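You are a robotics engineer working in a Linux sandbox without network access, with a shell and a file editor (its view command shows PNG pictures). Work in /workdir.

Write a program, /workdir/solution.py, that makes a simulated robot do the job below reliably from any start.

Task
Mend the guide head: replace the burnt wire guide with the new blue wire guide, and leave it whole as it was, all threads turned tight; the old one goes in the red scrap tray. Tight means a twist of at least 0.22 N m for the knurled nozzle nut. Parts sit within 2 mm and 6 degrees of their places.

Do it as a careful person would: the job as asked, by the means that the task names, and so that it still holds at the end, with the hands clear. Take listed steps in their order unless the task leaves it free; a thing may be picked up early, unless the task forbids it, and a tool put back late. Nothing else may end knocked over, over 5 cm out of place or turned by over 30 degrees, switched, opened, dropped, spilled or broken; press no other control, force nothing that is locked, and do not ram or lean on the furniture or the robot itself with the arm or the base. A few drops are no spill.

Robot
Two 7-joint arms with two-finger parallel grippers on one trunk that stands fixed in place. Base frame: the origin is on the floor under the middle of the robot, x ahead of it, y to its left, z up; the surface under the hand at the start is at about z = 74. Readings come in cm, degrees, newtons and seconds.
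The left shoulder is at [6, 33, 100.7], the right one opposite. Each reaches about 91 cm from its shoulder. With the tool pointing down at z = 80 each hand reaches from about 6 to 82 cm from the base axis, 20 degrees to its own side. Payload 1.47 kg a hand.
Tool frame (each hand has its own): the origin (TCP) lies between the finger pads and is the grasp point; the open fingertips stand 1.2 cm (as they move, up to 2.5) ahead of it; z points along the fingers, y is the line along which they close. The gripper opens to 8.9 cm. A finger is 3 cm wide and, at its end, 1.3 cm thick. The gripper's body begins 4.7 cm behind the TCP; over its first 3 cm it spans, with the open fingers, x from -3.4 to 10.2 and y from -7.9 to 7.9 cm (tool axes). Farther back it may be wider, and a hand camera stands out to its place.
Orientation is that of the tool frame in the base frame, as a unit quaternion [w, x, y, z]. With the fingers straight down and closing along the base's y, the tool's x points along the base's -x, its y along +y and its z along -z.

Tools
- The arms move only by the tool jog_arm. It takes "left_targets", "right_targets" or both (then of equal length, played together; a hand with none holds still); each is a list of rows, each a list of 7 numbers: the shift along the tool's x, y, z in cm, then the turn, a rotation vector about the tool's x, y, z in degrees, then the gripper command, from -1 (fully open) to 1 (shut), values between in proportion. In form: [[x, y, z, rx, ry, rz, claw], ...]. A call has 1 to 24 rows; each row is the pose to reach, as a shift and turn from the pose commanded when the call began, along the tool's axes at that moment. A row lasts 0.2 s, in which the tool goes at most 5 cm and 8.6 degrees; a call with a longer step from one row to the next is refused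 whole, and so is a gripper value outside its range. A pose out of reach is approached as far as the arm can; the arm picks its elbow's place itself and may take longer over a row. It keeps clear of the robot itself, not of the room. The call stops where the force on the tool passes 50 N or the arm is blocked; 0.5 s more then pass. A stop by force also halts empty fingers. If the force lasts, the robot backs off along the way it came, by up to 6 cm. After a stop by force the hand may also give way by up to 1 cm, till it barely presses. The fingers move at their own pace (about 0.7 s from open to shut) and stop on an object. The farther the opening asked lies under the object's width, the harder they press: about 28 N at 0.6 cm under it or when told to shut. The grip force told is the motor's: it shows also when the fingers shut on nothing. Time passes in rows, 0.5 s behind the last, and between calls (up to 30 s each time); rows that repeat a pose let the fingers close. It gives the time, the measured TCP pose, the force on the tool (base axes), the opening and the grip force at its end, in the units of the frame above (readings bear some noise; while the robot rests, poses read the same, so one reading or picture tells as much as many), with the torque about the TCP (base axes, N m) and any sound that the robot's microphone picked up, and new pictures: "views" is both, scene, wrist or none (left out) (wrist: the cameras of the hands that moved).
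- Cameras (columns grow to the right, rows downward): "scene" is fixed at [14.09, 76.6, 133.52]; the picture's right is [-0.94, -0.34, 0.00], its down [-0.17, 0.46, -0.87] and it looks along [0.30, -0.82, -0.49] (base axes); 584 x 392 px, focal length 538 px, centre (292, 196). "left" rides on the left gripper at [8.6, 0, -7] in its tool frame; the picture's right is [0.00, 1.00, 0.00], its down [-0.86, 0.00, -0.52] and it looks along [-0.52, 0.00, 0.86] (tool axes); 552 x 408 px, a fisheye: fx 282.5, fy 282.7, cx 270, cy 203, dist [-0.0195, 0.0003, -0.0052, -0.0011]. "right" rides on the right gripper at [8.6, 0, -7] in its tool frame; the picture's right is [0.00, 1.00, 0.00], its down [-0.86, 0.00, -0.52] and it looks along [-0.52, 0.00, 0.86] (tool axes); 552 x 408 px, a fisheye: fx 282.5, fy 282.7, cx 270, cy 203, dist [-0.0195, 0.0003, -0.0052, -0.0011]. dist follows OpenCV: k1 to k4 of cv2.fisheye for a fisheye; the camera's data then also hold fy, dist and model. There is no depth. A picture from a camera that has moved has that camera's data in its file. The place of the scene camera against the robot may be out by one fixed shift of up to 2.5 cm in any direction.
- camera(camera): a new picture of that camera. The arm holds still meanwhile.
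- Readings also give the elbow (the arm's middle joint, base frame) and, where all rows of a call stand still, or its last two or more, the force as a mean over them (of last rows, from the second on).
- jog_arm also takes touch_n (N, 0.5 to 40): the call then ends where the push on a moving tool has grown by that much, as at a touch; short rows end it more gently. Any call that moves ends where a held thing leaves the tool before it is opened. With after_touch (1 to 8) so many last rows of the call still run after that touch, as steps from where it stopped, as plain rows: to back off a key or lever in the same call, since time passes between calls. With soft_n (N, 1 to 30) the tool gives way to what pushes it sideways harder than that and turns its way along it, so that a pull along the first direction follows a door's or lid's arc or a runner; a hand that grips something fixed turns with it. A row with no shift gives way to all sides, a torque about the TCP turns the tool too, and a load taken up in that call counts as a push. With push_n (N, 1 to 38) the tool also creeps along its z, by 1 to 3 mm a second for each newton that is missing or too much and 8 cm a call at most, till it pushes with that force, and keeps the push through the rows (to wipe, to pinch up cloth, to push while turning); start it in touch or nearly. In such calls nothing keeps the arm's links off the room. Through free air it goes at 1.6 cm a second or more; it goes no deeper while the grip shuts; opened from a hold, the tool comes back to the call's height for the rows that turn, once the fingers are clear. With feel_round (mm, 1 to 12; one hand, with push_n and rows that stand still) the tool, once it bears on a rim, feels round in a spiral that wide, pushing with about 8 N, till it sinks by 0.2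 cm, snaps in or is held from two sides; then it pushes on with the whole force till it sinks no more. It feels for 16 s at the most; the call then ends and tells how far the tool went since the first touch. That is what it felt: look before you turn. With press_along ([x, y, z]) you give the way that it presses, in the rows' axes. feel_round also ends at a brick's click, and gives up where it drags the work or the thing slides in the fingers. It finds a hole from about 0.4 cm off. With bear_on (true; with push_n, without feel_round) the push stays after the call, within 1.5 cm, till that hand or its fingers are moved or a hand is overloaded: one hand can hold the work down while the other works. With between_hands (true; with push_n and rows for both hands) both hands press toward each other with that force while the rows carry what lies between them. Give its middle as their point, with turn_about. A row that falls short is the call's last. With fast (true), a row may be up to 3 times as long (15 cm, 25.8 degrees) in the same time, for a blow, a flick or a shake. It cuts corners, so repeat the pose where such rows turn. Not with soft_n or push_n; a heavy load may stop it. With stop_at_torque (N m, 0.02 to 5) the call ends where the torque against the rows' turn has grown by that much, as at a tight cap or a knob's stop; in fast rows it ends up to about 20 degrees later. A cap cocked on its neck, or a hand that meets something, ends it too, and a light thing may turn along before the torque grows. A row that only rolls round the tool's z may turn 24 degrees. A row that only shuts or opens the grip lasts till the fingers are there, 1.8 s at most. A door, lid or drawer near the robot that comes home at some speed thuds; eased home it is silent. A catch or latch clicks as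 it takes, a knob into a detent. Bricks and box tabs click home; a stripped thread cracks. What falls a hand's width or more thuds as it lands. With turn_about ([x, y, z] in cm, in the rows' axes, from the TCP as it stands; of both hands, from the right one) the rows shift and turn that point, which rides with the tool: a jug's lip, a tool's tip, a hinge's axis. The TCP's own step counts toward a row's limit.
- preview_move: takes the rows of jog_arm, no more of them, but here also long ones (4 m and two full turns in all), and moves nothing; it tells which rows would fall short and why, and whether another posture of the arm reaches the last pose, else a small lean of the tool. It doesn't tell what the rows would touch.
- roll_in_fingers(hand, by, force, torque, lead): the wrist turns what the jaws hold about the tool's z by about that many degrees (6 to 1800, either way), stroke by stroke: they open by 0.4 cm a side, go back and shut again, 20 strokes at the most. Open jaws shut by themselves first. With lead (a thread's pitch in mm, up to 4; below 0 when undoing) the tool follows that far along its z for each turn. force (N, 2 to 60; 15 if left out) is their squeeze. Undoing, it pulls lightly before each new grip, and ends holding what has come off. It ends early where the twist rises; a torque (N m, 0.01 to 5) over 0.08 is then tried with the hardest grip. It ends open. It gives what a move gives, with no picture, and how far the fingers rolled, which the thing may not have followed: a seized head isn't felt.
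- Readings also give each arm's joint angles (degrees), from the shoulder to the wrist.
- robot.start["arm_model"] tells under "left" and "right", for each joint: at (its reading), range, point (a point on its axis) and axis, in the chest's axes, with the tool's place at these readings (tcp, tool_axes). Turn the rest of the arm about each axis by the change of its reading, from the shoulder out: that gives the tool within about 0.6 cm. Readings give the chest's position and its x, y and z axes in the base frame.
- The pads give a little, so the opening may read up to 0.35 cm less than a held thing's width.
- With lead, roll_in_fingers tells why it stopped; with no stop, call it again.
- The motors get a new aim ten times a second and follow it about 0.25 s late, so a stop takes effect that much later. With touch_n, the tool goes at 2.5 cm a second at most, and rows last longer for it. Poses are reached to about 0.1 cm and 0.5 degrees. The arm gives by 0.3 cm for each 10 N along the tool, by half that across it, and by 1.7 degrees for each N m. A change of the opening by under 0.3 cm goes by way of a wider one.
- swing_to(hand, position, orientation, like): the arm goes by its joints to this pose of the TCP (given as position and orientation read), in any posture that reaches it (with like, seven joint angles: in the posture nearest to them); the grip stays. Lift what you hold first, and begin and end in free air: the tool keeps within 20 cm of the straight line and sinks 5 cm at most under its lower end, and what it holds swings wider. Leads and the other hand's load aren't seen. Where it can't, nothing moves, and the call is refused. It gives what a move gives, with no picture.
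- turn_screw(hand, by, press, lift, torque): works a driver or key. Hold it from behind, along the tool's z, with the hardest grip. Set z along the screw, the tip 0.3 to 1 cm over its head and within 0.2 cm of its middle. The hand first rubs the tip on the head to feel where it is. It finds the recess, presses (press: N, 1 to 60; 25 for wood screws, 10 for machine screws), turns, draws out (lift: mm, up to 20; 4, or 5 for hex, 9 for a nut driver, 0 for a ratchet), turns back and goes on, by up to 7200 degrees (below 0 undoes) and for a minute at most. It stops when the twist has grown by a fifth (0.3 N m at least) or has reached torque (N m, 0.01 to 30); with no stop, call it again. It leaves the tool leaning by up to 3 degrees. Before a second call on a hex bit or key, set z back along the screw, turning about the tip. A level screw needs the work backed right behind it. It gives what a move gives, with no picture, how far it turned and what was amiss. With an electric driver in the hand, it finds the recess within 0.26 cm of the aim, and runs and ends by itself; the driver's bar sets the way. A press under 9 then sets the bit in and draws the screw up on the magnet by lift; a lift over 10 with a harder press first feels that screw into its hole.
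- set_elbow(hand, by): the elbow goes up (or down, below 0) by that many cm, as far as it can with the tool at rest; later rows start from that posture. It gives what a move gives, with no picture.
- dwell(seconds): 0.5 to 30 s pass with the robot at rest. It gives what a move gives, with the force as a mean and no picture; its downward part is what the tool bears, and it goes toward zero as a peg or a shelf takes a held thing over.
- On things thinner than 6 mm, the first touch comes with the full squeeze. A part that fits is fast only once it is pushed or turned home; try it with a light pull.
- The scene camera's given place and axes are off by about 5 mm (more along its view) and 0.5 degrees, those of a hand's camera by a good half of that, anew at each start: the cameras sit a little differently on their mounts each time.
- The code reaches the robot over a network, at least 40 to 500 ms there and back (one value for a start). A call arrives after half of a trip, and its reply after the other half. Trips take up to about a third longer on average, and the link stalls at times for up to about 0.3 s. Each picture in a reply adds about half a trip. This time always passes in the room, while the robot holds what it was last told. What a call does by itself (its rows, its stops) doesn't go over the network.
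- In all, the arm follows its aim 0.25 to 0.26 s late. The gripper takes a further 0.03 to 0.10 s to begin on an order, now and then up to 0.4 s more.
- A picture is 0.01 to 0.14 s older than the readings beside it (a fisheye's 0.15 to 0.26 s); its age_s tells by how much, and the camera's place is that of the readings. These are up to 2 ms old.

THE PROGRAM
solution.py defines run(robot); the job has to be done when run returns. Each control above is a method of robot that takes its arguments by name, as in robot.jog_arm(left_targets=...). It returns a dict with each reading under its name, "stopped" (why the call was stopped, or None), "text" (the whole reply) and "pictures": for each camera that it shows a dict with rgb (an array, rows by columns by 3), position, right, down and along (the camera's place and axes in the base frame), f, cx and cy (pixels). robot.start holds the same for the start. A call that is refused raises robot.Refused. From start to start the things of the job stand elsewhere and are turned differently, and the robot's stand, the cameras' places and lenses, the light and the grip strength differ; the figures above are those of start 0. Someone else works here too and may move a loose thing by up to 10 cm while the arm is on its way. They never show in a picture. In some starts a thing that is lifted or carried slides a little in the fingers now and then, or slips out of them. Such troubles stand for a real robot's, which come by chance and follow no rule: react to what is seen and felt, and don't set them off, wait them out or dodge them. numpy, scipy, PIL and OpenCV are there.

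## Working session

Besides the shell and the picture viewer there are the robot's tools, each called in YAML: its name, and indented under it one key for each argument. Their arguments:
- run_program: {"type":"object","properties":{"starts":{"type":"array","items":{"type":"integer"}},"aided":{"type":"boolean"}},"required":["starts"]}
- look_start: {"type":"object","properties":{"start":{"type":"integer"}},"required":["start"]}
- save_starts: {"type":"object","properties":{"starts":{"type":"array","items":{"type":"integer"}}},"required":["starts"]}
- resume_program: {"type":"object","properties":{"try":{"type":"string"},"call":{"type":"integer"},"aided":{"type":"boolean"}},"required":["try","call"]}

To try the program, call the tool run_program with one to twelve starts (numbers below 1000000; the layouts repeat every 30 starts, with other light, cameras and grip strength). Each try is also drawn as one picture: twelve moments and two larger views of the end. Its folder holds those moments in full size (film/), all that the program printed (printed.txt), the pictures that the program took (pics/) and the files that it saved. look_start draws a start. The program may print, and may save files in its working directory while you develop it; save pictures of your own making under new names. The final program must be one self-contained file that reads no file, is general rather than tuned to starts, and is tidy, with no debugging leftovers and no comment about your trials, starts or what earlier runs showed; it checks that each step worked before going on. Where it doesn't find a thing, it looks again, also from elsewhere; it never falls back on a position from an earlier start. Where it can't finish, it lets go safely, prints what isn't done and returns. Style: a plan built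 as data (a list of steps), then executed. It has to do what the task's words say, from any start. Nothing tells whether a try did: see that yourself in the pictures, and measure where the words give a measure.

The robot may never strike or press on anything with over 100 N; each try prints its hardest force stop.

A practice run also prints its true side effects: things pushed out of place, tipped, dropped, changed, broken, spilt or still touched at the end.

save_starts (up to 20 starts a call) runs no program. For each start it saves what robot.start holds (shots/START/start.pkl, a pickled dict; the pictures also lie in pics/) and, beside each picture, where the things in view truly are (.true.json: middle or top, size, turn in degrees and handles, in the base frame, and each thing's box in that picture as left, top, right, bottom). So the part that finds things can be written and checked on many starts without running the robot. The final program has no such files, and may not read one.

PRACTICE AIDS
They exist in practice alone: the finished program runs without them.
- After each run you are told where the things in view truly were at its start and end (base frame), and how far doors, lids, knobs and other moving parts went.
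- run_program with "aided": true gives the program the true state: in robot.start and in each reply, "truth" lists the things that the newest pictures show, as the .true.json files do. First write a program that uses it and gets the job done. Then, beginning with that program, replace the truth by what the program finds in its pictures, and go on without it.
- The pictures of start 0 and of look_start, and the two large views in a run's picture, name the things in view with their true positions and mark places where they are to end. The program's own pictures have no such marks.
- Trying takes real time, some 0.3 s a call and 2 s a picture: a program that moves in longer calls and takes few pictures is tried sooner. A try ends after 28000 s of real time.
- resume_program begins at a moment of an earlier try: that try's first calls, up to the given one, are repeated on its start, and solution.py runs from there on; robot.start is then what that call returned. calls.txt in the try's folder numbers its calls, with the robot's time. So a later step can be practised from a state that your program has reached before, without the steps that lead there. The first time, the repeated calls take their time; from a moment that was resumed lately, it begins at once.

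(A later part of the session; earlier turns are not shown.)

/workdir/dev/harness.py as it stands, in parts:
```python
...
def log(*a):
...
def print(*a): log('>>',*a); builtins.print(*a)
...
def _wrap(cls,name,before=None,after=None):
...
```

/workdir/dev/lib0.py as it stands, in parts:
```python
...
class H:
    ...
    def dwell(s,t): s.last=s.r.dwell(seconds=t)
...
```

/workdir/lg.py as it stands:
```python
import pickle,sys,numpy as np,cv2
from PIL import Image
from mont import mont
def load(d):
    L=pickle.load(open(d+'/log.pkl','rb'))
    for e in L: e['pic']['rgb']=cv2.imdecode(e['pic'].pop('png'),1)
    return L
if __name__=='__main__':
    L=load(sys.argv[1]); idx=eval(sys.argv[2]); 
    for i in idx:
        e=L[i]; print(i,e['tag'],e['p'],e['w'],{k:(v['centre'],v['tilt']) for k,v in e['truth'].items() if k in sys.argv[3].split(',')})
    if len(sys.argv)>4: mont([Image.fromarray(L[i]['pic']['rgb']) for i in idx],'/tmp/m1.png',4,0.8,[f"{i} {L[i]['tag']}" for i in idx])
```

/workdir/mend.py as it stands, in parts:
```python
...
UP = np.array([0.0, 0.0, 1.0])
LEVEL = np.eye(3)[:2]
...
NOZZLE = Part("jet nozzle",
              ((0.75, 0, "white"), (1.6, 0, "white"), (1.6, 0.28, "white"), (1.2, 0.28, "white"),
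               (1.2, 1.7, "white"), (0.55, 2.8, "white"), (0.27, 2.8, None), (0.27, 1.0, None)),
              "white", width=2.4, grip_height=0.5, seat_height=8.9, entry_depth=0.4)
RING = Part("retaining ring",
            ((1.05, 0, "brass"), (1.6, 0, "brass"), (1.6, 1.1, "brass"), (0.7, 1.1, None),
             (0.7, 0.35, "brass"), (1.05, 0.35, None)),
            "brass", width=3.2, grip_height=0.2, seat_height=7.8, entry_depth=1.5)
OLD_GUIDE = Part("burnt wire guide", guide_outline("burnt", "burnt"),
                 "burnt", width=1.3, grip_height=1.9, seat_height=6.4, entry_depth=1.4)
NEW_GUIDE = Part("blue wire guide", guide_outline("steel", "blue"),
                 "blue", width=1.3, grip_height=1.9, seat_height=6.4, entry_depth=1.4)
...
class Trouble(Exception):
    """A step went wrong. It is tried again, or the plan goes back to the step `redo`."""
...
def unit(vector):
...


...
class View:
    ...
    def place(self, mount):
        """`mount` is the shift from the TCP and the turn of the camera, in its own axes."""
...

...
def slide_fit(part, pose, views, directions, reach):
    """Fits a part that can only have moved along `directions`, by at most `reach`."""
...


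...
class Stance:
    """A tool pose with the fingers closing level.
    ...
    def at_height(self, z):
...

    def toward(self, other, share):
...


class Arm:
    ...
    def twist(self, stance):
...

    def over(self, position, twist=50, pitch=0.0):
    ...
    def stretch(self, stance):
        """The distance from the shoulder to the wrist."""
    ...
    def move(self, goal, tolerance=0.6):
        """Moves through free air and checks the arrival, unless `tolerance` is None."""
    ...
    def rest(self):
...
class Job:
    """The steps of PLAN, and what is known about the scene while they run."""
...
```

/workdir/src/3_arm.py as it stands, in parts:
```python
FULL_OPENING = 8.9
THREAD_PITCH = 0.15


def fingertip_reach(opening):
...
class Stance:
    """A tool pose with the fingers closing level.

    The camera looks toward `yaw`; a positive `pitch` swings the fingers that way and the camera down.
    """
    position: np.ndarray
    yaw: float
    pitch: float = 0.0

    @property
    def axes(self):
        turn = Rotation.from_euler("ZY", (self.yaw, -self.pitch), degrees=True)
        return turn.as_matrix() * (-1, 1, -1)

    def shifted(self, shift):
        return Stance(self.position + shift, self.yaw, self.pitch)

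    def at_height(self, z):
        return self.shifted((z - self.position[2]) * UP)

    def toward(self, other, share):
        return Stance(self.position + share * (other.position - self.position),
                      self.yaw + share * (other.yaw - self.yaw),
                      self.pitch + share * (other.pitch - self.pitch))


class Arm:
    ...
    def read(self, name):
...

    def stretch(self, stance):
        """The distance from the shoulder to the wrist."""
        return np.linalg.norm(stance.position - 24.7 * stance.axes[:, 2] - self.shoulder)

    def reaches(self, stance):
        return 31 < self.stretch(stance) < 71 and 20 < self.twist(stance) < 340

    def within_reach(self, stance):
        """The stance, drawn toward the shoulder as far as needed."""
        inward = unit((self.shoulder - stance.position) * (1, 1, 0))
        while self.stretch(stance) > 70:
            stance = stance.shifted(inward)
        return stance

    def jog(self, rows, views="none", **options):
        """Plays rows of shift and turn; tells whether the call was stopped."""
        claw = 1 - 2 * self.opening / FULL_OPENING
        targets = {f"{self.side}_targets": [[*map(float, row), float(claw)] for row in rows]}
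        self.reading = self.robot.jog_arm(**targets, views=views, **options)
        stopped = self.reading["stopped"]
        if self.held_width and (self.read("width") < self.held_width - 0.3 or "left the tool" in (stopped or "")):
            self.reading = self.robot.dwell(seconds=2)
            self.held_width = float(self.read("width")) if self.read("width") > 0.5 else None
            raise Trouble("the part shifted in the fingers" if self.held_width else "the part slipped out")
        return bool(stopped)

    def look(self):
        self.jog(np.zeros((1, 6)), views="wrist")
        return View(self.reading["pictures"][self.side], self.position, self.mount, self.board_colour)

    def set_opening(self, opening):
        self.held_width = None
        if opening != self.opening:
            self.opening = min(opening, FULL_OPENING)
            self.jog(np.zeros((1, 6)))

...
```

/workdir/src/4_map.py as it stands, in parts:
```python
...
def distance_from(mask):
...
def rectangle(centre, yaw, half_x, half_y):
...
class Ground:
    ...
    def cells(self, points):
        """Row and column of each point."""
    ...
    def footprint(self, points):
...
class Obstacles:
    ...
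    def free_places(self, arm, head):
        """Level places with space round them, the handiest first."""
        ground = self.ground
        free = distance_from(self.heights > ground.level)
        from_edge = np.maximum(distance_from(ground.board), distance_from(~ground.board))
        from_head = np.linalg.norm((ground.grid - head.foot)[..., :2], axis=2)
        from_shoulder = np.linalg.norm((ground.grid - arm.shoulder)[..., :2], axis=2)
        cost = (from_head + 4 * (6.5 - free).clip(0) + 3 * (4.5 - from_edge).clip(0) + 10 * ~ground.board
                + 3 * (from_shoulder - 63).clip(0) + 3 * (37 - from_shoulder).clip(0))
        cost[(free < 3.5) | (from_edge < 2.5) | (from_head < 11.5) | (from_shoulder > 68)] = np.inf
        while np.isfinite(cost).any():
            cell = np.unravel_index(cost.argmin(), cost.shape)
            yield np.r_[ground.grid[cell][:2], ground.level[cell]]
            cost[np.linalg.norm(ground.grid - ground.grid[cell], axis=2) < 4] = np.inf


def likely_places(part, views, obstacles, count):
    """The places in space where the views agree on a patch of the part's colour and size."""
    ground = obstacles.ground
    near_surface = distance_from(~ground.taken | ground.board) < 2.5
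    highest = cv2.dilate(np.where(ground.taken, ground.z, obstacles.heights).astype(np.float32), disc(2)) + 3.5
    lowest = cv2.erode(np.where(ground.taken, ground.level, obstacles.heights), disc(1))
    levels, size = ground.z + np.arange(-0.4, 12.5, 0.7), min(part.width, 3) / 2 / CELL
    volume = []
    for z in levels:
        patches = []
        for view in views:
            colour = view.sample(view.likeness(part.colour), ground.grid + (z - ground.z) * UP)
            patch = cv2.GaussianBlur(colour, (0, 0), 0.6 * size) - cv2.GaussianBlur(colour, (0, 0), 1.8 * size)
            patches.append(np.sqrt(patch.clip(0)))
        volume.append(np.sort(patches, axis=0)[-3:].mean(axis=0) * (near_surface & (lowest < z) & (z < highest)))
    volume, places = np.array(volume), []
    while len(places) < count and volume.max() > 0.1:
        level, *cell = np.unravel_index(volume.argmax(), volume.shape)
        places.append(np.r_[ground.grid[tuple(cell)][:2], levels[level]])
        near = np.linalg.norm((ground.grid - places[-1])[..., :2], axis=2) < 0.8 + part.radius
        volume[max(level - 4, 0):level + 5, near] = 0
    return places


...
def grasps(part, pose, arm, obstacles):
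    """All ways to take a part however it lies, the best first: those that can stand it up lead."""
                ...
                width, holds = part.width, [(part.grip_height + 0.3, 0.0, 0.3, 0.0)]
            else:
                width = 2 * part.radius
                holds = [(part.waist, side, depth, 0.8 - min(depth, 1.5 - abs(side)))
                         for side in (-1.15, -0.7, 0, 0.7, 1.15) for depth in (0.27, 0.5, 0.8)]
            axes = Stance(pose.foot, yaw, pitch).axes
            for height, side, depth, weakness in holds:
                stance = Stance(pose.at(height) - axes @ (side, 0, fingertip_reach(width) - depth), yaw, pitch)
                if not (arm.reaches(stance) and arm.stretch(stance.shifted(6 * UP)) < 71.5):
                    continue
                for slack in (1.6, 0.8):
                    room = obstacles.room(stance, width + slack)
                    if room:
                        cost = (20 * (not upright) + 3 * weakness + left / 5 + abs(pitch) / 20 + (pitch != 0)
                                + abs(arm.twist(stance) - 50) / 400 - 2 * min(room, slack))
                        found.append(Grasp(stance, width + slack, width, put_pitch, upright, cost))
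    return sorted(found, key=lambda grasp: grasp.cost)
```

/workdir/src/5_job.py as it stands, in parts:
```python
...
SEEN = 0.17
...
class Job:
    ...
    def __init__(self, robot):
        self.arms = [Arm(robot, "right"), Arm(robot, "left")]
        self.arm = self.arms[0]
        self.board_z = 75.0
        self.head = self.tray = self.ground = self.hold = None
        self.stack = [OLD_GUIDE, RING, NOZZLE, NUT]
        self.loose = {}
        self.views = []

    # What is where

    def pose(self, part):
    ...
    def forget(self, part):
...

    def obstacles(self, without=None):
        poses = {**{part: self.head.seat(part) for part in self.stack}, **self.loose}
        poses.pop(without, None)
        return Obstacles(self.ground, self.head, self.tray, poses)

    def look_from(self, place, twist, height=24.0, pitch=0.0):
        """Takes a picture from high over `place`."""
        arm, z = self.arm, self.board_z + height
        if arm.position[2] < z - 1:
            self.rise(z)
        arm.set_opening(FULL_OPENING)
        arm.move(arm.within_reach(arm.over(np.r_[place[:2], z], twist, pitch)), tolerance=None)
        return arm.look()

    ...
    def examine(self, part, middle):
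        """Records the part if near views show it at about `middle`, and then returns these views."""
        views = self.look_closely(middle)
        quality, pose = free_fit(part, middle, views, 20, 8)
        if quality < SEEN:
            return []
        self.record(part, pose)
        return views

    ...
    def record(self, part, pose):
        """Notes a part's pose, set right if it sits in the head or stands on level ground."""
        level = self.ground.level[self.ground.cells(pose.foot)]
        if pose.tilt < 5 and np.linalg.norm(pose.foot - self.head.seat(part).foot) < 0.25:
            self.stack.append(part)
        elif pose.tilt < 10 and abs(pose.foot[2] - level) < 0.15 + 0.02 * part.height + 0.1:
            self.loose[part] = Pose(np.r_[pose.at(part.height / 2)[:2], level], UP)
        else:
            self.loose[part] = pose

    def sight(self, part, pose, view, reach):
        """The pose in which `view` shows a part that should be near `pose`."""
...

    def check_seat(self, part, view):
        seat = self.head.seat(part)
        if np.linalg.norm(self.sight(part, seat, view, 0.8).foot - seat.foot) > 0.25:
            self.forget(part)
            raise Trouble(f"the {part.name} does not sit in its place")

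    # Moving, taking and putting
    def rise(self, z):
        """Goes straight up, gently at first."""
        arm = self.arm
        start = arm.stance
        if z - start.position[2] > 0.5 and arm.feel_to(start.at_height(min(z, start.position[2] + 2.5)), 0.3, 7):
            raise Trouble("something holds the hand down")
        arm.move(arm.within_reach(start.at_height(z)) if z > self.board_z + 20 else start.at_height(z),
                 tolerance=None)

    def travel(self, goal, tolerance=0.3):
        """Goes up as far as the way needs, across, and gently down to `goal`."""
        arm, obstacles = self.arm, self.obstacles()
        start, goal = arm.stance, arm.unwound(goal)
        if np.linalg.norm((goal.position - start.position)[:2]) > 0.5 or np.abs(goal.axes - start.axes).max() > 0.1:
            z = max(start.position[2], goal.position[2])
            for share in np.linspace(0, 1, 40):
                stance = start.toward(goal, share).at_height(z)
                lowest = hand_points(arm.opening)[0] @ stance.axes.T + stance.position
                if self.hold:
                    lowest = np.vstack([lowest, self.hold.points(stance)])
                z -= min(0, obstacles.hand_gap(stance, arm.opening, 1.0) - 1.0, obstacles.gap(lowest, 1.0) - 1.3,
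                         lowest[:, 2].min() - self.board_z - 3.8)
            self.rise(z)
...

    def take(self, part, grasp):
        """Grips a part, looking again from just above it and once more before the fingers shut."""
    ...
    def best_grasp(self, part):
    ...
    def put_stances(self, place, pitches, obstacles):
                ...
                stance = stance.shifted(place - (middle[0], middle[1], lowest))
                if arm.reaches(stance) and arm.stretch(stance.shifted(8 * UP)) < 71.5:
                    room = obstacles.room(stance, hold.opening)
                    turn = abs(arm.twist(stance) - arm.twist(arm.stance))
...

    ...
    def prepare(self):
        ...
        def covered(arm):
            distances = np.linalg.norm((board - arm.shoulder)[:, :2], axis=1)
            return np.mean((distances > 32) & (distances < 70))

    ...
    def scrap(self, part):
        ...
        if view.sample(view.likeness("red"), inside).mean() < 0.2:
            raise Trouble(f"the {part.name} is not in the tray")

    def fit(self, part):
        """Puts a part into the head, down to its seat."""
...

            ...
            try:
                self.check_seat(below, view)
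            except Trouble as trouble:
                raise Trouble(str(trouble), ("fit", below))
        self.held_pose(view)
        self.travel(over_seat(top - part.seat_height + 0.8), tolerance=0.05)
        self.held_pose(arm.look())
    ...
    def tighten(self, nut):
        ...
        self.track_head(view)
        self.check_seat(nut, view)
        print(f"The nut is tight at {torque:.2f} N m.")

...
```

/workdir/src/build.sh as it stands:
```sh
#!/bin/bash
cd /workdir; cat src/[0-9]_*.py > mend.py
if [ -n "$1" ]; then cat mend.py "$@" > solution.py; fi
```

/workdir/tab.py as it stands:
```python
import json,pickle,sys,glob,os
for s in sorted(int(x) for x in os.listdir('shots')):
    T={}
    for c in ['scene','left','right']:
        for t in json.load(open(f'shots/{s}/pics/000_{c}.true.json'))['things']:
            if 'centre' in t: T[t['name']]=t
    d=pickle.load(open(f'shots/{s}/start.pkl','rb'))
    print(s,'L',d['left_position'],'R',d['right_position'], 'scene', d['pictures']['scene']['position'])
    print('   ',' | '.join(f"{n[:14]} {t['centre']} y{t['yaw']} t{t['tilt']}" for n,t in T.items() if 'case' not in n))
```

```bash
cd /workdir && python3 tab.py 2>/dev/null | head -40; cat ev.py | head -40
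```

```text
0 L [34.94, 30.35, 110.98] R [38.78, -5.48, 106.06] scene [ 14.09  76.6  133.52]
    blue wire guid [41.0, 16.8, 76.4] y-138.0 t0 | jet nozzle [33.0, 13.0, 85.3] y-90.0 t0 | knurled nozzle [33.0, 13.0, 83.3] y-90.0 t0 | red scrap tray [53.7, -1.5, 76.0] y-2.0 t9 | guide head [33.0, 13.0, 78.9] y-90.0 t0 | guide kit boar [37.0, 13.0, 75.4] y-90.0 t0
1 L [41.22, 21.08, 105.75] R [36.54, -14.12, 108.14] scene [ -7.35 -24.05 155.23]
    blue wire guid [51.5, -5.4, 76.4] y108.0 t0 | jet nozzle [33.0, 8.0, 85.3] y-90.0 t0 | knurled nozzle [33.0, 8.0, 83.3] y-90.0 t0 | guide head [33.0, 8.0, 78.9] y-90.0 t0 | red scrap tray [34.2, -5.9, 76.2] y75.0 t0 | guide kit boar [37.0, 8.0, 75.4] y-90.0 t0 | guide head lea [69.7, 17.8, 87.3] y-97.0 t0
2 L [43.11, 16.82, 105.64] R [43.77, -24.63, 109.08] scene [  3.78 -39.93 159.64]
    blue wire guid [50.4, -3.7, 76.4] y100.0 t0 | jet nozzle [33.0, 3.0, 85.3] y-90.0 t0 | knurled nozzle [33.0, 3.0, 83.3] y-90.0 t0 | guide head [33.0, 3.0, 78.9] y-90.0 t0 | guide kit boar [37.0, 3.0, 75.4] y-90.0 t0 | guide head lea [69.2, 8.3, 87.3] y-90.0 t0 | red scrap tray [31.0, -14.0, 76.2] y-90.0 t0
3 L [36.09, 15.21, 115.16] R [36.65, -13.76, 114.82] scene [ 86.16 -52.14 157.04]
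    blue wire guid [68.6, 3.1, 76.4] y-23.0 t0 | jet nozzle [67.2, -6.4, 85.3] y-45.0 t0 | knurled nozzle [67.2, -6.4, 83.3] y-45.0 t0
4 L [39.03, 24.86, 110.0] R [36.01, -15.4, 110.93] scene [ 23.36  13.06 170.33]
    blue wire guid [47.8, -1.1, 76.4] y-76.0 t0 | jet nozzle [38.0, 8.0, 85.3] y-90.0 t0 | knurled nozzle [38.0, 8.0, 83.3] y-90.0 t0 | guide head [38.0, 8.0, 78.9] y-90.0 t0 | guide kit boar [42.0, 8.0, 75.4] y-90.0 t0 | red scrap tray [57.9, -6.8, 76.1] y-120.0 t9
5 L [35.73, 15.99, 113.09] R [37.48, -11.4, 109.31] scene [ 21.   -13.53 172.06]
    blue wire guid [45.5, 8.2, 76.4] y-2.0 t0 | jet nozzle [33.0, 8.0, 85.3] y-90.0 t0 | knurled nozzle [33.0, 8.0, 83.3] y-90.0 t0 | red scrap tray [42.6, -14.9, 76.2] y-127.0 t0 | guide head [33.0, 8.0, 78.9] y-90.0 t0 | guide kit boar [37.0, 8.0, 75.4] y-90.0 t0 | guide head lea [69.0, 20.0, 87.3] y-84.0 t0
6 L [36.71, 13.59, 112.78] R [37.3, -11.89, 113.6] scene [ 21.49 -66.33 184.27]
    blue wire guid [53.1, -0.9, 76.4] y-175.0 t0 | jet nozzle [38.0, 3.0, 85.3] y-90.0 t0 | knurled nozzle [38.0, 3.0, 83.3] y-90.0 t0 | guide head [38.0, 3.0, 78.9] y-90.0 t0 | red scrap tray [36.5, -10.6, 76.2] y-86.0 t0 | guide kit boar [42.0, 3.0, 75.4] y-90.0 t0
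7 L [38.4, 25.85, 108.4] R [38.2, -8.57, 107.25] scene [ 35.73 -46.99 141.01]
    blue wire guid [58.8, -2.9, 76.4] y-172.0 t0 | jet nozzle [43.0, 13.0, 85.3] y-90.0 t0 | knurled nozzle [43.0, 13.0, 83.3] y-90.0 t0 | red scrap tray [44.9, -1.6, 76.2] y-132.0 t0 | guide head [43.0, 13.0, 78.9] y-90.0 t0 | guide kit boar [47.0, 13.0, 75.4] y-90.0 t0
8 L [38.54, 25.61, 110.77] R [37.26, -12.06, 107.15] scene [ 25.94 -47.58 148.27]
    blue wire guid [43.5, 8.2, 76.4] y17.0 t0 | jet nozzle [33.0, 8.0, 85.3] y-90.0 t0 | knurled nozzle [33.0, 8.0, 83.3] y-90.0 t0 | red scrap tray [34.8, -8.7, 76.2] y30.0 t0 | guide head [33.0, 8.0, 78.9] y-90.0 t0 | guide kit boar [37.0, 8.0, 75.4] y-90.0 t0
9 L [41.88, 19.77, 107.53] R [36.26, -14.72, 109.17] scene [ 18.13  -2.2  171.04]
    blue wire guid [34.3, -8.3, 76.4] y178.0 t0 | jet nozzle [33.0, 8.0, 85.3] y-90.0 t0 | knurled nozzle [33.0, 8.0, 83.3] y-90.0 t0 | guide head [33.0, 8.0, 78.9] y-90.0 t0 | guide kit boar [37.0, 8.0, 75.4] y-90.0 t0 | red scrap tray [53.1, -4.6, 76.1] y108.0 t9 | guide head lea [75.6, 4.2, 87.3] y-91.0 t0
10 L [34.98, 17.58, 114.71] R [36.87, -13.28, 112.83] scene [ 19.63  56.   153.48]
    blue wire guid [38.4, -5.8, 76.4] y-107.0 t0 | jet nozzle [33.0, 8.0, 85.3] y-90.0 t0 | knurled nozzle [33.0, 8.0, 83.3] y-90.0 t0 | red scrap tray [31.0, -9.0, 76.2] y-90.0 t0 | guide head [33.0, 8.0, 78.9] y-90.0 t0 | guide kit boar [37.0, 8.0, 75.4] y-90.0 t0
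11 L [34.45, 18.59, 114.36] R [42.92, -17.31, 107.72] scene [ -3.42 -29.4  153.6 ]
    blue wire guid [47.0, -10.8, 76.4] y-144.0 t0 | jet nozzle [33.0, 8.0, 85.3] y-90.0 t0 | knurled nozzle [33.0, 8.0, 83.3] y-90.0 t0 | red scrap tray [34.4, -9.0, 76.2] y168.0 t0 | guide head [33.0, 8.0, 78.9] y-90.0 t0 | guide head lea [68.4, -1.7, 87.3] y-96.0 t0 | guide kit boar [37.0, 8.0, 75.4] y-90.0 t0
12 L [33.82, 19.79, 114.06] R [38.55, -6.93, 113.32] scene [ 21.19  70.97 136.47]
    blue wire guid [38.2, 2.6, 76.4] y140.0 t0 | jet nozzle [33.0, 13.0, 85.3] y-90.0 t0 | knurled nozzle [33.0, 13.0, 83.3] y-90.0 t0 | guide head [33.0, 13.0, 78.9] y-90.0 t0 | red scrap tray [41.6, -7.8, 76.2] y159.0 t0 | guide kit boar [37.0, 13.0, 75.4] y-90.0 t0
13 L [42.83, 17.56, 106.42] R [42.35, -25.02, 105.83] scene [ -5.56 -43.14 153.12]
    blue wire guid [49.1, -10.3, 76.4] y-102.0 t0 | jet nozzle [33.0, 3.0, 85.3] y-90.0 t0 | knurled nozzle [33.0, 3.0, 83.3] y-90.0 t0 | guide head [33.0, 3.0, 78.9] y-90.0 t0 | red scrap tray [31.0, -14.0, 76.2] y-90.0 t0 | guide kit boar [37.0, 3.0, 75.4] y-90.0 t0 | guide head lea [73.1, 2.1, 87.3] y-94.0 t0
14 L [35.35, 16.84, 111.08] R [35.94, -15.6, 112.17] scene [ 18.35  55.61 142.43]
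    blue wire guid [45.8, 5.8, 76.4] y-39.0 t0 | jet nozzle [38.0, 8.0, 85.3] y-90.0 t0 | knurled nozzle [38.0, 8.0, 83.3] y-90.0 t0 | guide head [38.0, 8.0, 78.9] y-90.0 t0 | red scrap tray [46.6, -15.6, 76.2] y-145.0 t0 | guide kit boar [42.0, 8.0, 75.4] y-90.0 t0
15 L [36.1, 15.19, 110.46] R [37.47, -11.41, 110.37] scene [ 17.56  68.61 144.31]
    blue wire guid [38.3, -13.0, 76.4] y5.0 t0 | jet nozzle [33.0, 8.0, 85.3] y-90.0 t0 | knurled nozzle [33.0, 8.0, 83.3] y-90.0 t0 | guide head [33.0, 8.0, 78.9] y-90.0 t0 | red scrap tray [34.8, -4.8, 76.2] y-175.0 t0 | guide kit boar [37.0, 8.0, 75.4] y-90.0 t0 | guide head lea [70.8, 15.1, 87.3] y-92.0 t0
16 L [39.37, 36.09, 108.91] R [46.27, -1.22, 111.1] scene [ 10.46  90.14 171.99]
    blue wire guid [37.4, 22.5, 76.4] y-109.0 t0 | jet nozzle [38.0, 13.0, 85.3] y-90.0 t0 | knurled nozzle [38.0, 13.0, 83.3] y-90.0 t0 | red scrap tray [37.9, -1.6, 76.2] y45.0 t0 | guide head [38.0, 13.0, 78.9] y-90.0 t0 | guide kit boar [42.0, 13.0, 75.4] y-90.0 t0
17 L [44.32, 13.41, 105.89] R [39.17, -24.6, 108.53] scene [  7.8   70.09 120.84]
    blue wire guid [41.1, 2.0, 76.4] y40.0 t0 | jet nozzle [33.0, -2.0, 85.3] y-90.0 t0 | knurled nozzle [33.0, -2.0, 83.3] y-90.0 t0 | red scrap tray [40.0, -22.6, 76.2] y-40.0 t0 | guide head lea [68.6, 11.7, 87.3] y-83.0 t0 | guide head [33.0, -2.0, 78.9] y-90.0 t0 | guide kit boar [37.0, -2.0, 75.4] y-90.0 t0
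18 L [39.47, 43.7, 110.73] R [39.1, 2.29, 111.71] scene [-12.75 -27.85 138.49]
    blue wire guid [24.9, 15.7, 76.4] y64.0 t0 | jet nozzle [33.0, 18.0, 85.3] y-90.0 t0 | knurled nozzle [33.0, 18.0, 83.3] y-90.0 t0 | guide head [33.0, 18.0, 78.9] y-90.0 t0 | red scrap tray [47.0, 17.1, 76.2] y-89.0 t0 | guide kit boar [37.0, 18.0, 75.4] y-90.0 t0
19 L [36.32, 14.61, 110.45] R [41.46, -20.56, 107.42] scene [  3.36  86.38 151.9 ]
    blue wire guid [45.9, -17.1, 76.4] y167.0 t0 | jet nozzle [38.0, 3.0, 85.3] y-90.0 t0 | knurled nozzle [38.0, 3.0, 83.3] y-90.0 t0 | red scrap tray [36.0, -14.0, 76.2] y-90.0 t0 | guide head [38.0, 3.0, 78.9] y-90.0 t0 | guide kit boar [42.0, 3.0, 75.4] y-90.0 t0 | guide head lea [74.0, -2.1, 87.3] y-89.0 t0
from mend import *
from lg import load
from PIL import Image
from mont import mont
import glob,os,pickle
np.set_printoptions(precision=2,suppress=True,linewidth=200)
PARTS={'knurled':NUT,'jet':NOZZLE,'retaining':RING,'burnt':OLD_GUIDE,'blue':NEW_GUIDE}
M0=np.array([0,-3.76,-10.49,0,0,0.])
def prep(d):
    L=[e for e in load(d) if e['cam']!='scene' and 'dist' in e['pic']]
    c=np.array(L[0]['truth']['guide']['centre'])*[1,1,0]+[0,0,75]
    V=[View(e['pic'],e['p'],M0) for e in L]
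    f=d+'/cal.pkl'
    if not os.path.exists(f):
        use=[v for v,e in zip(V,L) if e['tag'] in('survey','cal0','cal1','cal2','cal3','cal4','knurled_far','knurled_near','empty','burnt_far')]
        s,h=spot_head(V[0],c+[3,2,0],10)
        h2,m,n=adjust_head(h,use,M0,HEAD_MARKS+[ORIFICE],True); print(d,round(s,2),h.foot-c,h.yaw,h2.foot-c,round(h2.yaw,1),m-M0,n,len(use))
        if not any(e['tag']=='cal1' for e in L): m[:3]+=V[0].given_axes@(c-h2.foot); h2.foot=c
        pickle.dump((h2,m),open(f,'wb'))
    h,m=pickle.load(open(f,'rb'))
    a=np.linspace(0,6.28,90); ring=(c+np.c_[10*np.cos(a),11*np.sin(a),0*a])[None]
    V[0].place(m); bc=np.median(V[0].sample(V[0].logs,ring)[0],0)
    for v,e in zip(V,L): v.place(m); v.board_colour=bc; e['v']=v
    return L,h,m
def tpose(e,n):
    t=e['truth'][n]; p=PARTS[n]; return Pose(np.array(t['centre'])-p.height/2*UP,UP)
def overlay(v,part,pose,half=2.8,size=300,draw=True):
    c=pose.at(part.height/2); uv=v.project(c); s=size/(2*half*v.picture['f']/np.linalg.norm(c-v.origin))
    M=np.array([[s,0,size/2-s*uv[0]],[0,s,size/2-s*uv[1]]]); im=cv2.warpAffine((255*(v.rgb/255)**0.7).astype(np.uint8),M,(size,size),flags=cv2.INTER_CUBIC)
    if draw:
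        E,T,S,C=visible_shape(part,pose,v.origin)
        for q in (v.project(c+E)-uv)*s+size/2: cv2.circle(im,tuple(int(x) for x in q.round()),1,(255,0,0),-1)
    return Image.fromarray(im)
RUNS=sorted(glob.glob('runs/010_start*'))+['runs/014_start6']+sorted(glob.glob('runs/015_start*'))
if __name__=='__main__':
    for d in RUNS: L,h,m=prep(d)
```

```bash
cd /workdir && cat > dev/reach.py <<'E'

import pickle
def run(robot):
    job=Job(robot); rng=np.random.default_rng(1); out=[]
    for arm,other in (job.arms,job.arms[::-1]):
        other.rest()
        arm.move(arm.over(np.array([42.,5*arm.sign,97.]),170),None)
        for i in range(350):
            p=np.array([rng.uniform(18,78),rng.uniform(-28,28),rng.uniform(76.5,80)])
            goal=arm.over(p,rng.uniform(10,350),rng.choice([0,rng.uniform(-62,33),rng.uniform(-62,33),-62,33]))
            if arm.stretch(goal)>76: continue
            start,axes=arm.stance,arm.axes
            way=[start.toward(goal.at_height(90),s) for s in np.linspace(0,1,9)[1:]]+[goal.at_height(85),goal]
            rows=[[*((s.position-start.position)@axes),*Rotation.from_matrix(axes.T@s.axes).as_rotvec(degrees=True),-1] for s in way]
            try:
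                r=robot.preview_move(**{arm.side+'_targets':[[float(x) for x in row] for row in rows]})
                out.append((arm.side,p,goal.yaw,goal.pitch,arm.twist(goal),r['text'] if isinstance(r,dict) else r, list(r.keys()) if isinstance(r,dict) else None))
            except robot.Refused as e: out.append((arm.side,p,goal.yaw,goal.pitch,arm.twist(goal),'REF '+str(e),None))
    pickle.dump(out,open('reach.pkl','wb'))
E
src/build.sh dev/reach.py
```

```text
(no output)
```

run_program:
  starts: [1]
  aided: true

```text
start 1: the program ran to its end; ended at 107 s after 589 calls; force stops 0; side effects: none; picture: runs/018_start1/film.png
truly, at the start (base frame, cm): blue wire guide middle [51.5, -5.4, 76.4], turned 108.0 degrees; jet nozzle middle [33.0, 8.0, 85.3], turned -90.0 degrees; knurled nozzle nut middle [33.0, 8.0, 83.3], turned -90.0 degrees; red scrap tray top [34.2, -5.9, 75.4], turned 75.0 degrees; guide head middle [33.0, 8.0, 78.9], turned -90.0 degrees; red scrap tray middle [34.2, -5.9, 76.2], turned 75.0 degrees; guide kit board middle [37.0, 8.0, 75.4], turned -90.0 degrees; guide head leaflet middle [69.7, 17.8, 87.3], turned -97.0 degrees; red parts case middle [43.0, -40.5, 74.8], turned 7.0 degrees; blue parts case middle [29.0, -41.0, 74.8], turned -8.0 degrees
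truly, at the end (base frame, cm): blue wire guide middle [51.5, -5.4, 76.4], turned 108.0 degrees; jet nozzle middle [33.0, 8.0, 85.3], turned -90.0 degrees; knurled nozzle nut middle [33.0, 8.0, 83.3], turned -90.0 degrees; red scrap tray top [34.2, -5.9, 75.4], turned 75.0 degrees; guide head middle [33.0, 8.0, 78.9], turned -90.0 degrees; guide kit board middle [37.0, 8.0, 75.4], turned -90.0 degrees; red scrap tray middle [34.2, -5.9, 76.2], turned 75.0 degrees; guide head leaflet middle [69.7, 17.8, 87.3], turned -97.0 degrees; blue parts case middle [29.0, -41.0, 74.8], turned -8.0 degrees; brown mailer left inner wall middle [33.1, -52.6, 74.1], turned to 0.0 degrees (shut 90.0, open 0.0); brown mailer left wall top middle [33.1, -55.8, 74.1], turned to 0.0 degrees (shut 90.0, open 0.0); red parts case middle [43.0, -40.5, 74.8], turned 7.0 degrees; brown mailer left outer wall middle [33.1, -59.0, 74.1], turned to -0.0 degrees (shut 90.0, open 0.0); brown mailer left front ear middle [25.1, -60.0, 74.1], turned to -0.0 degrees (shut 90.0, open 0.0); brown mailer left back ear middle [41.1, -59.9, 74.1], turned to 0.0 degrees (shut 90.0, open 0.0); brown mailer front wall middle [25.0, -71.0, 74.1], turned to -0.0 degrees (shut 90.0, open 0.0)
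truly, parts that move: brown mailer left inner wall turns from 90 (shut) to 0 (open) degrees: 0 at the start, 0 to 0 on the way, 0 at the end; brown mailer left wall top turns from 90 (shut) to 0 (open) degrees: 0 at the start, 0 to 0 on the way, 0 at the end; brown mailer left outer wall turns from 90 (shut) to 0 (open) degrees: -0 at the start, -0 to -0 on the way, -0 at the end; brown mailer left front ear turns from 90 (shut) to 0 (open) degrees: -0 at the start, -0 to -0 on the way, -0 at the end; brown mailer left back ear turns from 90 (shut) to 0 (open) degrees: 0 at the start, 0 to 0 on the way, 0 at the end; brown mailer front wall turns from 90 (shut) to 0 (open) degrees: -0 at the start, -0 to -0 on the way, -0 at the end; brown mailer left lid wing turns from 90 (shut) to 0 (open) degrees: 0 at the start, 0 to 0 on the way, 0 at the end
```

```bash
cd /workdir && cat > rr.py <<'E'
from mend import *
import pickle,re,collections
D=pickle.load(open('runs/018_start1/reach.pkl','rb'))
print(D[0][6]); 
print(collections.Counter(re.sub(r'[-\d.]+','#',d[5])[:230] for d in D).most_common(14))
E
python3 rr.py
```

```text
['stopped', 'text', 'every row is in reach', 'truth', 'pictures']
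[('every row is in reach', 507), ('right hand would fall short: row #, #, # (row #: the arm is stretched; short by # cm and # degrees; no clear posture reaches the last pose from here; it does with the tool turned by [#, #, #] degrees about the base axes)', 17), ('left hand would fall short: row #, #, # (row #: the arm is stretched; short by # cm and # degrees; no clear posture reaches the last pose from here; it does with the tool turned by [#, #, #] degrees about the base axes)', 14), ('left hand would fall short: row #, #, #, # (row #: the arm is stretched; short by # cm and # degrees; no clear posture reaches the last pose from here; it does with the tool turned by [#, #, #] degrees about the base axes)', 6), ('left hand would fall short: row # (row #: the arm is stretched; short by # cm and # degrees; another posture of the arm reaches the last pose)', 5), ('right hand would fall short: row #, #, #, # (row #: the arm is stretched; short by # cm and # degrees; no clear posture reaches the last pose from here; it does with the tool turned by [#, #, #] degrees about the base axes)', 4), ('right hand would fall short: row # (row #: the arm is stretched; short by # cm and # degrees; another posture of the arm reaches the last pose)', 3), ('left hand would fall short: row #, #, # (row #: the arm would meet the other arm; short by # cm and # degrees; no clear posture reaches the last pose from here; it does with the tool turned by [#, #, #] degrees about the base axes', 3), ("right hand would fall short: row #, # (row #: the arm would meet the robot's body; short by # cm and # degrees; another posture of the arm reaches the last pose)", 2), ('right hand would fall short: row #, # (row #: the arm is stretched; short by # cm and # degrees; another posture of the arm reaches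 the last pose)', 2), ('left hand would fall short: row # (row #: the arm would meet the other arm; short by # cm and # degrees; another posture of the arm reaches the last pose)', 2), ('left hand would fall short: row #, #, #, # (row #: the arm would meet the other arm; short by # cm and # degrees; no clear posture reaches the last pose from here; it does with the tool turned by [#, #, #] degrees about the base a', 2), ('right hand would fall short: row #, # (row #: the arm would meet the other arm; short by # cm and # degrees; no clear posture reaches the last pose from here; it does with the tool turned by [#, #, #] degrees about the base axes)', 1), ('right hand would fall short: row #, #, # (row #: the arm is stretched; short by # cm and # degrees; no clear posture reaches the last pose from here)', 1)]
```

```bash
cd /workdir && cat > rr.py <<'E'
from mend import *
import pickle,re,collections
D=pickle.load(open('runs/018_start1/reach.pkl','rb'))
def wd(side,st):
    S=np.array([6,33*(1 if side=='left' else -1),100.7]); z=st.axes[:,2]; A=st.position-24.7*z-S; a=A@z
    return np.hypot(a,np.linalg.norm(A-a*z)-7.6),np.linalg.norm(A)
rows=[]
for side,p,yaw,pitch,tw,text,_ in D:
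    st=Stance(p,yaw,pitch); d,s=wd(side,st); d2,s2=wd(side,st.at_height(90))
    rows.append((max(d,d2),min(d,d2),side,p,pitch,tw,text,s))
rows.sort(key=lambda r:r[0])
print('ok range',[round(r[0],1) for r in rows if r[6].startswith('every')][-12:],[round(r[1],1) for r in rows if r[6].startswith('every')][:12])
for r in rows:
    if not r[6].startswith('every') and r[0]<65.5: print(round(r[0],1),round(r[1],1),r[2][0],r[3].round(),round(r[4]),round(r[5]),re.sub(r'.*fall short: ','',r[6])[:135])
E
python3 rr.py
```

```text
ok range [np.float64(64.3), np.float64(64.3), np.float64(64.4), np.float64(64.5), np.float64(64.5), np.float64(64.6), np.float64(64.8), np.float64(64.9), np.float64(65.0), np.float64(65.0), np.float64(65.1), np.float64(65.2)] [np.float64(13.8), np.float64(12.9), np.float64(14.8), np.float64(14.8), np.float64(15.7), np.float64(13.5), np.float64(11.8), np.float64(15.9), np.float64(14.4), np.float64(12.8), np.float64(13.3), np.float64(12.3)]
7.7 1.9 l [23. 20. 77.] -62 200 row 5, 6, 7, 8, 9, 10 (row 5: joint 4 at its end (1 is at the shoulder); short by 0.8 cm and 2.0 degrees; no clear posture reaches the 
7.8 4.2 r [ 20. -21.  79.] -42 216 row 6, 7, 8, 9, 10 (row 6: joint 4 at its end (1 is at the shoulder); short by 0.9 cm and 2.0 degrees; no clear posture reaches the las
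11.2 6.0 l [32. 25. 77.] -41 181 row 7, 8, 9, 10 (row 7: joint 4 at its end (1 is at the shoulder); short by 1.8 cm and 4.0 degrees; no clear posture reaches the last p
11.6 6.2 r [ 28. -12.  78.] -62 200 row 8, 9, 10 (row 8: the arm would meet the robot's body; short by 1.7 cm and 7.0 degrees; no clear posture reaches the last pose from 
13.3 6.6 r [ 22. -24.  77.] 17 41 row 9, 10 (row 9: the arm would meet the robot's body; short by 2.0 cm and 0.0 degrees; another posture of the arm reaches the last pos
13.9 12.5 r [ 26. -10.  80.] 32 338 row 9, 10 (row 9: the arm would meet the robot's body; short by 2.9 cm and 0.0 degrees; another posture of the arm reaches the last pos
17.4 11.6 r [ 23. -23.  80.] 13 285 row 10 (row 10: the arm would meet the robot's body; short by 3.5 cm and 0.0 degrees; another posture of the arm reaches the last pose)
47.1 46.1 r [31. 17. 78.] -62 252 row 9, 10 (row 9: the arm would meet the other arm; short by 4.7 cm and 0.0 degrees; another posture of the arm reaches the last pose)
49.6 48.9 r [25. 11. 78.] -62 279 row 8, 9, 10 (row 8: the arm would meet the other arm; short by 1.5 cm and 6.0 degrees; another posture of the arm reaches the last pos
50.5 49.6 l [ 30. -11.  77.] -62 275 row 8, 9, 10 (row 8: the arm would meet the other arm; short by 0.4 cm and 2.0 degrees; another posture of the arm reaches the last pos
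51.5 50.4 l [ 21. -21.  79.] 33 90 row 8, 9, 10 (row 8: the arm would meet the other arm; short by 0.8 cm and 3.0 degrees; no clear posture reaches the last pose from her
52.3 51.6 l [ 21. -22.  79.] -62 263 row 7, 8, 9, 10 (row 7: the arm would meet the other arm; short by 1.4 cm and 4.0 degrees; no clear posture reaches the last pose from 
53.0 52.9 r [ 74. -10.  78.] 33 341 row 8 (row 8: the arm is stretched; short by 3.1 cm and 235.0 degrees; another posture of the arm reaches the last pose)
54.0 53.1 r [27. 22. 78.] -62 264 row 8, 9, 10 (row 8: the arm would meet the other arm; short by 4.2 cm and 12.0 degrees; no clear posture reaches the last pose from he
54.3 54.2 l [75. 13. 78.] 33 331 row 8, 9, 10 (row 8: the arm is stretched; short by 3.5 cm and 253.0 degrees; another posture of the arm reaches the last pose)
56.5 56.0 l [ 24. -26.  78.] -43 267 row 8, 9, 10 (row 8: the arm would meet the other arm; short by 3.9 cm and 8.0 degrees; no clear posture reaches the last pose from her
58.9 57.4 r [22. 18. 77.] 33 138 row 9, 10 (row 9: the arm would meet the other arm; short by 2.8 cm and 0.0 degrees; no clear posture reaches the last pose from here; 
63.3 61.6 l [ 25. -28.  79.] -13 342 row 8 (row 8: the arm would meet the other arm; short by 2.0 cm and 8.0 degrees; another posture of the arm reaches the last pose)
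64.6 63.4 l [ 25. -27.  79.] 33 121 row 9, 10 (row 9: the arm would meet the other arm; short by 3.6 cm and 0.0 degrees; no clear posture reaches the last pose from here; 
64.7 64.4 l [ 32. -19.  79.] -62 295 row 8, 9, 10 (row 8: the arm would meet the other arm; short by 1.5 cm and 6.0 degrees; no clear posture reaches the last pose from her
65.4 63.8 r [38. 17. 77.] -28 341 row 8 (row 8: the arm is stretched; short by 0.4 cm and 2.0 degrees; another posture of the arm reaches the last pose)
65.4 64.0 l [62. 24. 80.] 33 194 row 8 (row 8: the arm is stretched; short by 0.7 cm and 1.0 degrees; another posture of the arm reaches the last pose)
65.5 63.8 l [ 21. -27.  78.] 21 180 row 8 (row 8: the arm would meet the other arm; short by 4.1 cm and 4.0 degrees; another posture of the arm reaches the last pose)
```

```bash
cd /workdir && cat >> rr.py <<'E'
print()
for side,p,yaw,pitch,tw,text,_ in sorted(D,key=lambda d:(d[1]-24.7*Stance(d[1],d[2],d[3]).axes[:,2])[0]):
    st=Stance(p,yaw,pitch); A=p-24.7*st.axes[:,2]; d,s=wd(side,st.at_height(90))
    if d<64.5 and 25<tw<325 and (A[0]<17 or not text.startswith('every')): print(side[0],(A*[1,1 if side=='left' else -1,1]).round(),round(d),round(pitch),round(tw),re.sub(r'.*fall short: ','',text)[:60])
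E
python3 rr.py | sed -n '/^$/,$p'
```

```text
r [-1. -5. 91.] 32 -61 266 every row is in reach
l [ -0. -26.  91.] 52 -62 263 row 7, 8, 9, 10 (row 7: the arm would meet the other arm; sh
l [ 0. -5. 93.] 32 -49 251 every row is in reach
l [ 2. 26. 88.] 2 -62 200 row 5, 6, 7, 8, 9, 10 (row 5: joint 4 at its end (1 is at th
r [ 4. 22. 98.] 8 -42 216 row 6, 7, 8, 9, 10 (row 6: joint 4 at its end (1 is at the s
r [ 4.  8. 95.] 19 -50 247 every row is in reach
r [ 6. -2. 90.] 28 -62 216 every row is in reach
r [ 6.  8. 98.] 19 33 47 every row is in reach
r [  6. -27.  89.] 53 -62 264 row 8, 9, 10 (row 8: the arm would meet the other arm; short
r [  7. -22.  89.] 49 -62 279 row 8, 9, 10 (row 8: the arm would meet the other arm; short
l [  8. -30.  96.] 56 -43 267 row 8, 9, 10 (row 8: the arm would meet the other arm; short
l [  8. -25.  99.] 51 33 90 row 8, 9, 10 (row 8: the arm would meet the other arm; short
r [ 8. 21. 90.] 6 -62 200 row 8, 9, 10 (row 8: the arm would meet the robot's body; sh
r [ 8. -2. 91.] 27 -62 232 every row is in reach
r [  9. -21.  90.] 46 -62 252 row 9, 10 (row 9: the arm would meet the other arm; short by
l [ 10.  -0. 100.] 28 33 65 every row is in reach
r [11.  0. 97.] 27 33 33 every row is in reach
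r [11. 10. 88.] 16 -62 237 every row is in reach
l [ 11. -23.  89.] 50 -62 275 row 8, 9, 10 (row 8: the arm would meet the other arm; short
l [12.  3. 97.] 24 33 41 every row is in reach
r [ 12. -17.  95.] 45 -47 296 every row is in reach
l [ 12.   5. 101.] 23 33 28 every row is in reach
l [ 13. -14.  99.] 42 -35 289 every row is in reach
r [ 13. -23. 101.] 50 25 62 every row is in reach
r [13. 13. 94.] 14 -56 221 every row is in reach
l [13. 15. 89.] 13 -62 206 every row is in reach
r [14. -2. 99.] 32 33 123 every row is in reach
r [ 14. -16. 100.] 44 33 31 every row is in reach
r [14. -4. 91.] 33 -62 199 every row is in reach
r [ 15.  22. 100.] 13 17 41 row 9, 10 (row 9: the arm would meet the robot's body; short
r [15. 15. 90.] 13 -62 224 every row is in reach
r [15. -1. 92.] 27 -58 233 every row is in reach
r [16. -6. 89.] 37 -62 193 every row is in reach
r [ 16.  -6. 103.] 35 16 58 every row is in reach
r [16. 16. 88.] 17 -62 175 every row is in reach
r [ 16. -30.  98.] 59 33 138 row 9, 10 (row 9: the arm would meet the other arm; short by
l [16. 17. 91.] 14 -59 168 every row is in reach
l [16. 30. 96.] 6 -41 181 row 7, 8, 9, 10 (row 7: joint 4 at its end (1 is at the shou
l [17. 22. 91.] 12 -62 169 every row is in reach
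r [17.  8. 99.] 22 -27 231 every row is in reach
r [17. 15. 99.] 18 33 80 every row is in reach
r [ 17. -23. 101.] 51 29 93 every row is in reach
l [ 19. -36.  91.] 64 -62 295 row 8, 9, 10 (row 8: the arm would meet the other arm; short
r [ 24.  28. 104.] 17 13 285 row 10 (row 10: the arm would meet the robot's body; short b
```

```bash
cd /workdir && cp -r src src_v1 && python3 - <<'E'
import re
def sub(f,a,b,n=1):
    s=open(f).read(); assert s.count(a)>=1,(f,a); assert n==0 or s.count(a)==n,(f,a,s.count(a)); open(f,'w').write(s.replace(a,b))
A='src/3_arm.py'; M='src/4_map.py'; J='src/5_job.py'
sub(A,'''THREAD_PITCH = 0.15
''','''THREAD_PITCH = 0.15
LONGEST_STRETCH = 64.5
''')
s=open(A).read()
i=s.index('    def stretch(self, stance):'); j=s.index('    def look(self):')
s=s[:i]+'''    def stretch(self, stance):
        """The distance from the shoulder to the wrist's middle, which lies beside the tool's z."""
        along = stance.axes[:, 2]
        span = stance.wrist - self.shoulder
        return np.hypot(span @ along, np.linalg.norm(np.cross(span, along)) - 7.6)

    def reaches(self, stance):
        """Whether the hand can come down to a stance from above, clear of the robot's body."""
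        stretches = [self.stretch(stance.shifted(lift * UP)) for lift in (0, 6)]
        return (min(stretches) > 18 and max(stretches) < LONGEST_STRETCH
                and stance.wrist[0] > 15 and 25 < self.twist(stance) < 325)

    def within_reach(self, stance):
        """The stance, drawn toward the shoulder as far as needed."""
        inward = unit((self.shoulder - stance.position) * (1, 1, 0))
        for _ in range(6):
            stance = stance.shifted(max(self.stretch(stance) - LONGEST_STRETCH, 0) * inward)
        return stance

    def jog(self, rows, views="none", **options):
        """Plays rows of shift and turn; tells whether the hand met something."""
        claw = 1 - 2 * self.opening / FULL_OPENING
        targets = {f"{self.side}_targets": [[*map(float, row), float(claw)] for row in rows]}
        self.reading = self.robot.jog_arm(**targets, views=views, **options)
        stop = self.reading["stopped"] or ""
        lost = "left the tool" in stop
        if self.held_width and (lost or self.read("width") < self.held_width - 0.3):
            self.reading = self.robot.dwell(seconds=2)
            self.held_width = float(self.read("width")) if self.read("width") > 0.5 else None
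            raise Trouble(f"the part {'shifted in' if self.held_width else 'left'} the fingers")
        if lost:  # The late report of a loss that the opening has already shown.
            return self.jog(rows, views, **options)
        return bool(stop)

'''+s[j:]
open(A,'w').write(s)
sub(A,'''    def shifted(self, shift):
''','''    @property
    def wrist(self):
        return self.position - 24.7 * self.axes[:, 2]

    def shifted(self, shift):
''')
sub(A,'''            stance = start.toward(goal, share)
''','''            stance = self.within_reach(start.toward(goal, share))
''')
sub(M,'''                if not (arm.reaches(stance) and arm.stretch(stance.shifted(6 * UP)) < 71.5):
''','''                if not arm.reaches(stance):
''')
sub(M,'''3 * (37 - from_shoulder)''','''3 * (35 - from_shoulder)''')
sub(M,'''        volume.append(np.sort(patches, axis=0)[-3:].mean(axis=0) * (near_surface & (lowest < z) & (z < highest)))
''','''        volume.append(np.sort(patches, axis=0)[-3:].mean(axis=0) * weight * (lowest < z) * (z < highest))
''')
sub(M,'''    near_surface = distance_from(~ground.taken | ground.board) < 2.5
''','''    weight = np.where(distance_from(ground.board) < 8, 1, 0.6 * (distance_from(~ground.taken) < 2.5))
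''')
sub(J,'''        arm.move(arm.within_reach(arm.over(np.r_[place[:2], z], twist, pitch)), tolerance=None)
''','''        arm.move(arm.within_reach(arm.over(np.r_[place[:2], z], twist, pitch)), tolerance=None)
''')
sub(J,'''        arm.move(arm.within_reach(start.at_height(z)) if z > self.board_z + 20 else start.at_height(z),
                 tolerance=None)
''','''        arm.move(start.at_height(z), tolerance=None)
''')
sub(J,'''                stance = start.toward(goal, share).at_height(z)
''','''                stance = arm.within_reach(start.toward(goal, share).at_height(z))
''')
sub(J,'''                if arm.reaches(stance) and arm.stretch(stance.shifted(8 * UP)) < 71.5:
''','''                if arm.reaches(stance):
''')
sub(J,"(distances > 32) & (distances < 70)","(distances > 28) & (distances < 70)")
sub(J,"< 0.15 + 0.02 * part.height + 0.1:","< 0.3:")
sub(J,'''        if quality < SEEN:
            return []
''','''        if quality < 1.2 * SEEN:
            return []
''')
sub(J,'''        self.views = []

    # What''','''        self.views = []
        self.scrapped = False

    # What''')
sub(J,'''        arm = self.arm
        self.take(part, self.best_grasp(part))
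        for _ in range(3):
''','''        arm = self.arm
        if self.scrapped:
            return
        pose = self.pose(part)
        if self.in_tray(pose.foot) and not grasps(part, pose, arm, self.obstacles(without=part)):
            return
        self.take(part, self.best_grasp(part))
        for _ in range(3):
''')
sub(J,'''            raise Trouble(f"the {part.name} is not in the tray")
''','''            raise Trouble(f"the {part.name} is not in the tray")
        self.scrapped = True
''')
sub(J,'''    def obstacles(self, without=None):
''','''    def in_tray(self, point):
        return bool(self.tray) and self.ground.footprint(rectangle(*self.tray, 4.7, 3.7))[self.ground.cells(point)]

    def obstacles(self, without=None):
''')
sub(J,'''    def check_seat(self, part, view):
        seat = self.head.seat(part)
        if np.linalg.norm(self.sight(part, seat, view, 0.8).foot - seat.foot) > 0.25:
            self.forget(part)
            raise Trouble(f"the {part.name} does not sit in its place")
''','''    def check_seat(self, part, view, redo=None):
        seat = self.head.seat(part)
        quality, seen = slide_fit(part, seat, [view], LEVEL, 0.8)
        if quality < SEEN or np.linalg.norm(seen.foot - seat.foot) > 0.2:
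            self.forget(part)
            raise Trouble(f"the {part.name} does not sit in its place", redo)
''')
sub(J,'''            try:
                self.check_seat(below, view)
            except Trouble as trouble:
                raise Trouble(str(trouble), ("fit", below))
''','''            self.check_seat(below, view, redo=("fit", below))
''')
sub(J,'''        self.check_seat(nut, view)
''','''        self.check_seat(nut, view, redo=("unscrew", nut))
''')
E
cat > dev/drops.py <<'E'

# forced drops (development only)
import zlib
def setup():
    seed=zlib.crc32(np.array(_P.start['right_position']).tobytes())+SEED
    rng=np.random.default_rng(seed); state={'job':None,'step':None,'todo':{}}
    for step in DROPS(rng): state['todo'][step]=state['todo'].get(step,0)+1
    for _n in ('set_aside','scrap','fit'):
        _wrap(Job,_n,lambda j,p,_n=_n: state.update(job=j,step=(_n,p),n=0))
    def hook(k):
        j=state['job']
        if not j or not j.hold or not state['todo'].get(state['step']) or 'touch_n' in k or 'push_n' in k: return
        rows=k[j.arm.side+'_targets']; far=np.linalg.norm(rows[-1][:3])
        if far<3 or rows[-1][6]<0.99: return
        if np.linalg.norm(rows[-1][:2])<2 and rng.random()<0.6: return
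        state['todo'][state['step']]-=1
        i=int(rng.integers(0,max(len(rows)-1,1))); claw=1-2*(j.arm.held_width+0.7)/FULL_OPENING
        while len(rows)<min(i+7,24): rows.append(list(rows[-1]))
        for r in rows[i:i+3]: r[6]=float(claw)
        log('   DROP',len(_P.calls),state['step'][1].name,'row',i,'of',len(rows),j.arm.position+j.arm.axes@np.array(rows[i][:3]))
    _P.hook=hook
E
cat > dev/d1.py <<'E'
SEED=0
def DROPS(rng): return [('set_aside',NOZZLE),('scrap',OLD_GUIDE),('fit',NEW_GUIDE),('fit',RING)]
E
src/build.sh dev/harness.py dev/drops.py dev/d1.py; python3 -c "import solution"; rm -f out.txt
```

```text
(no output)
```

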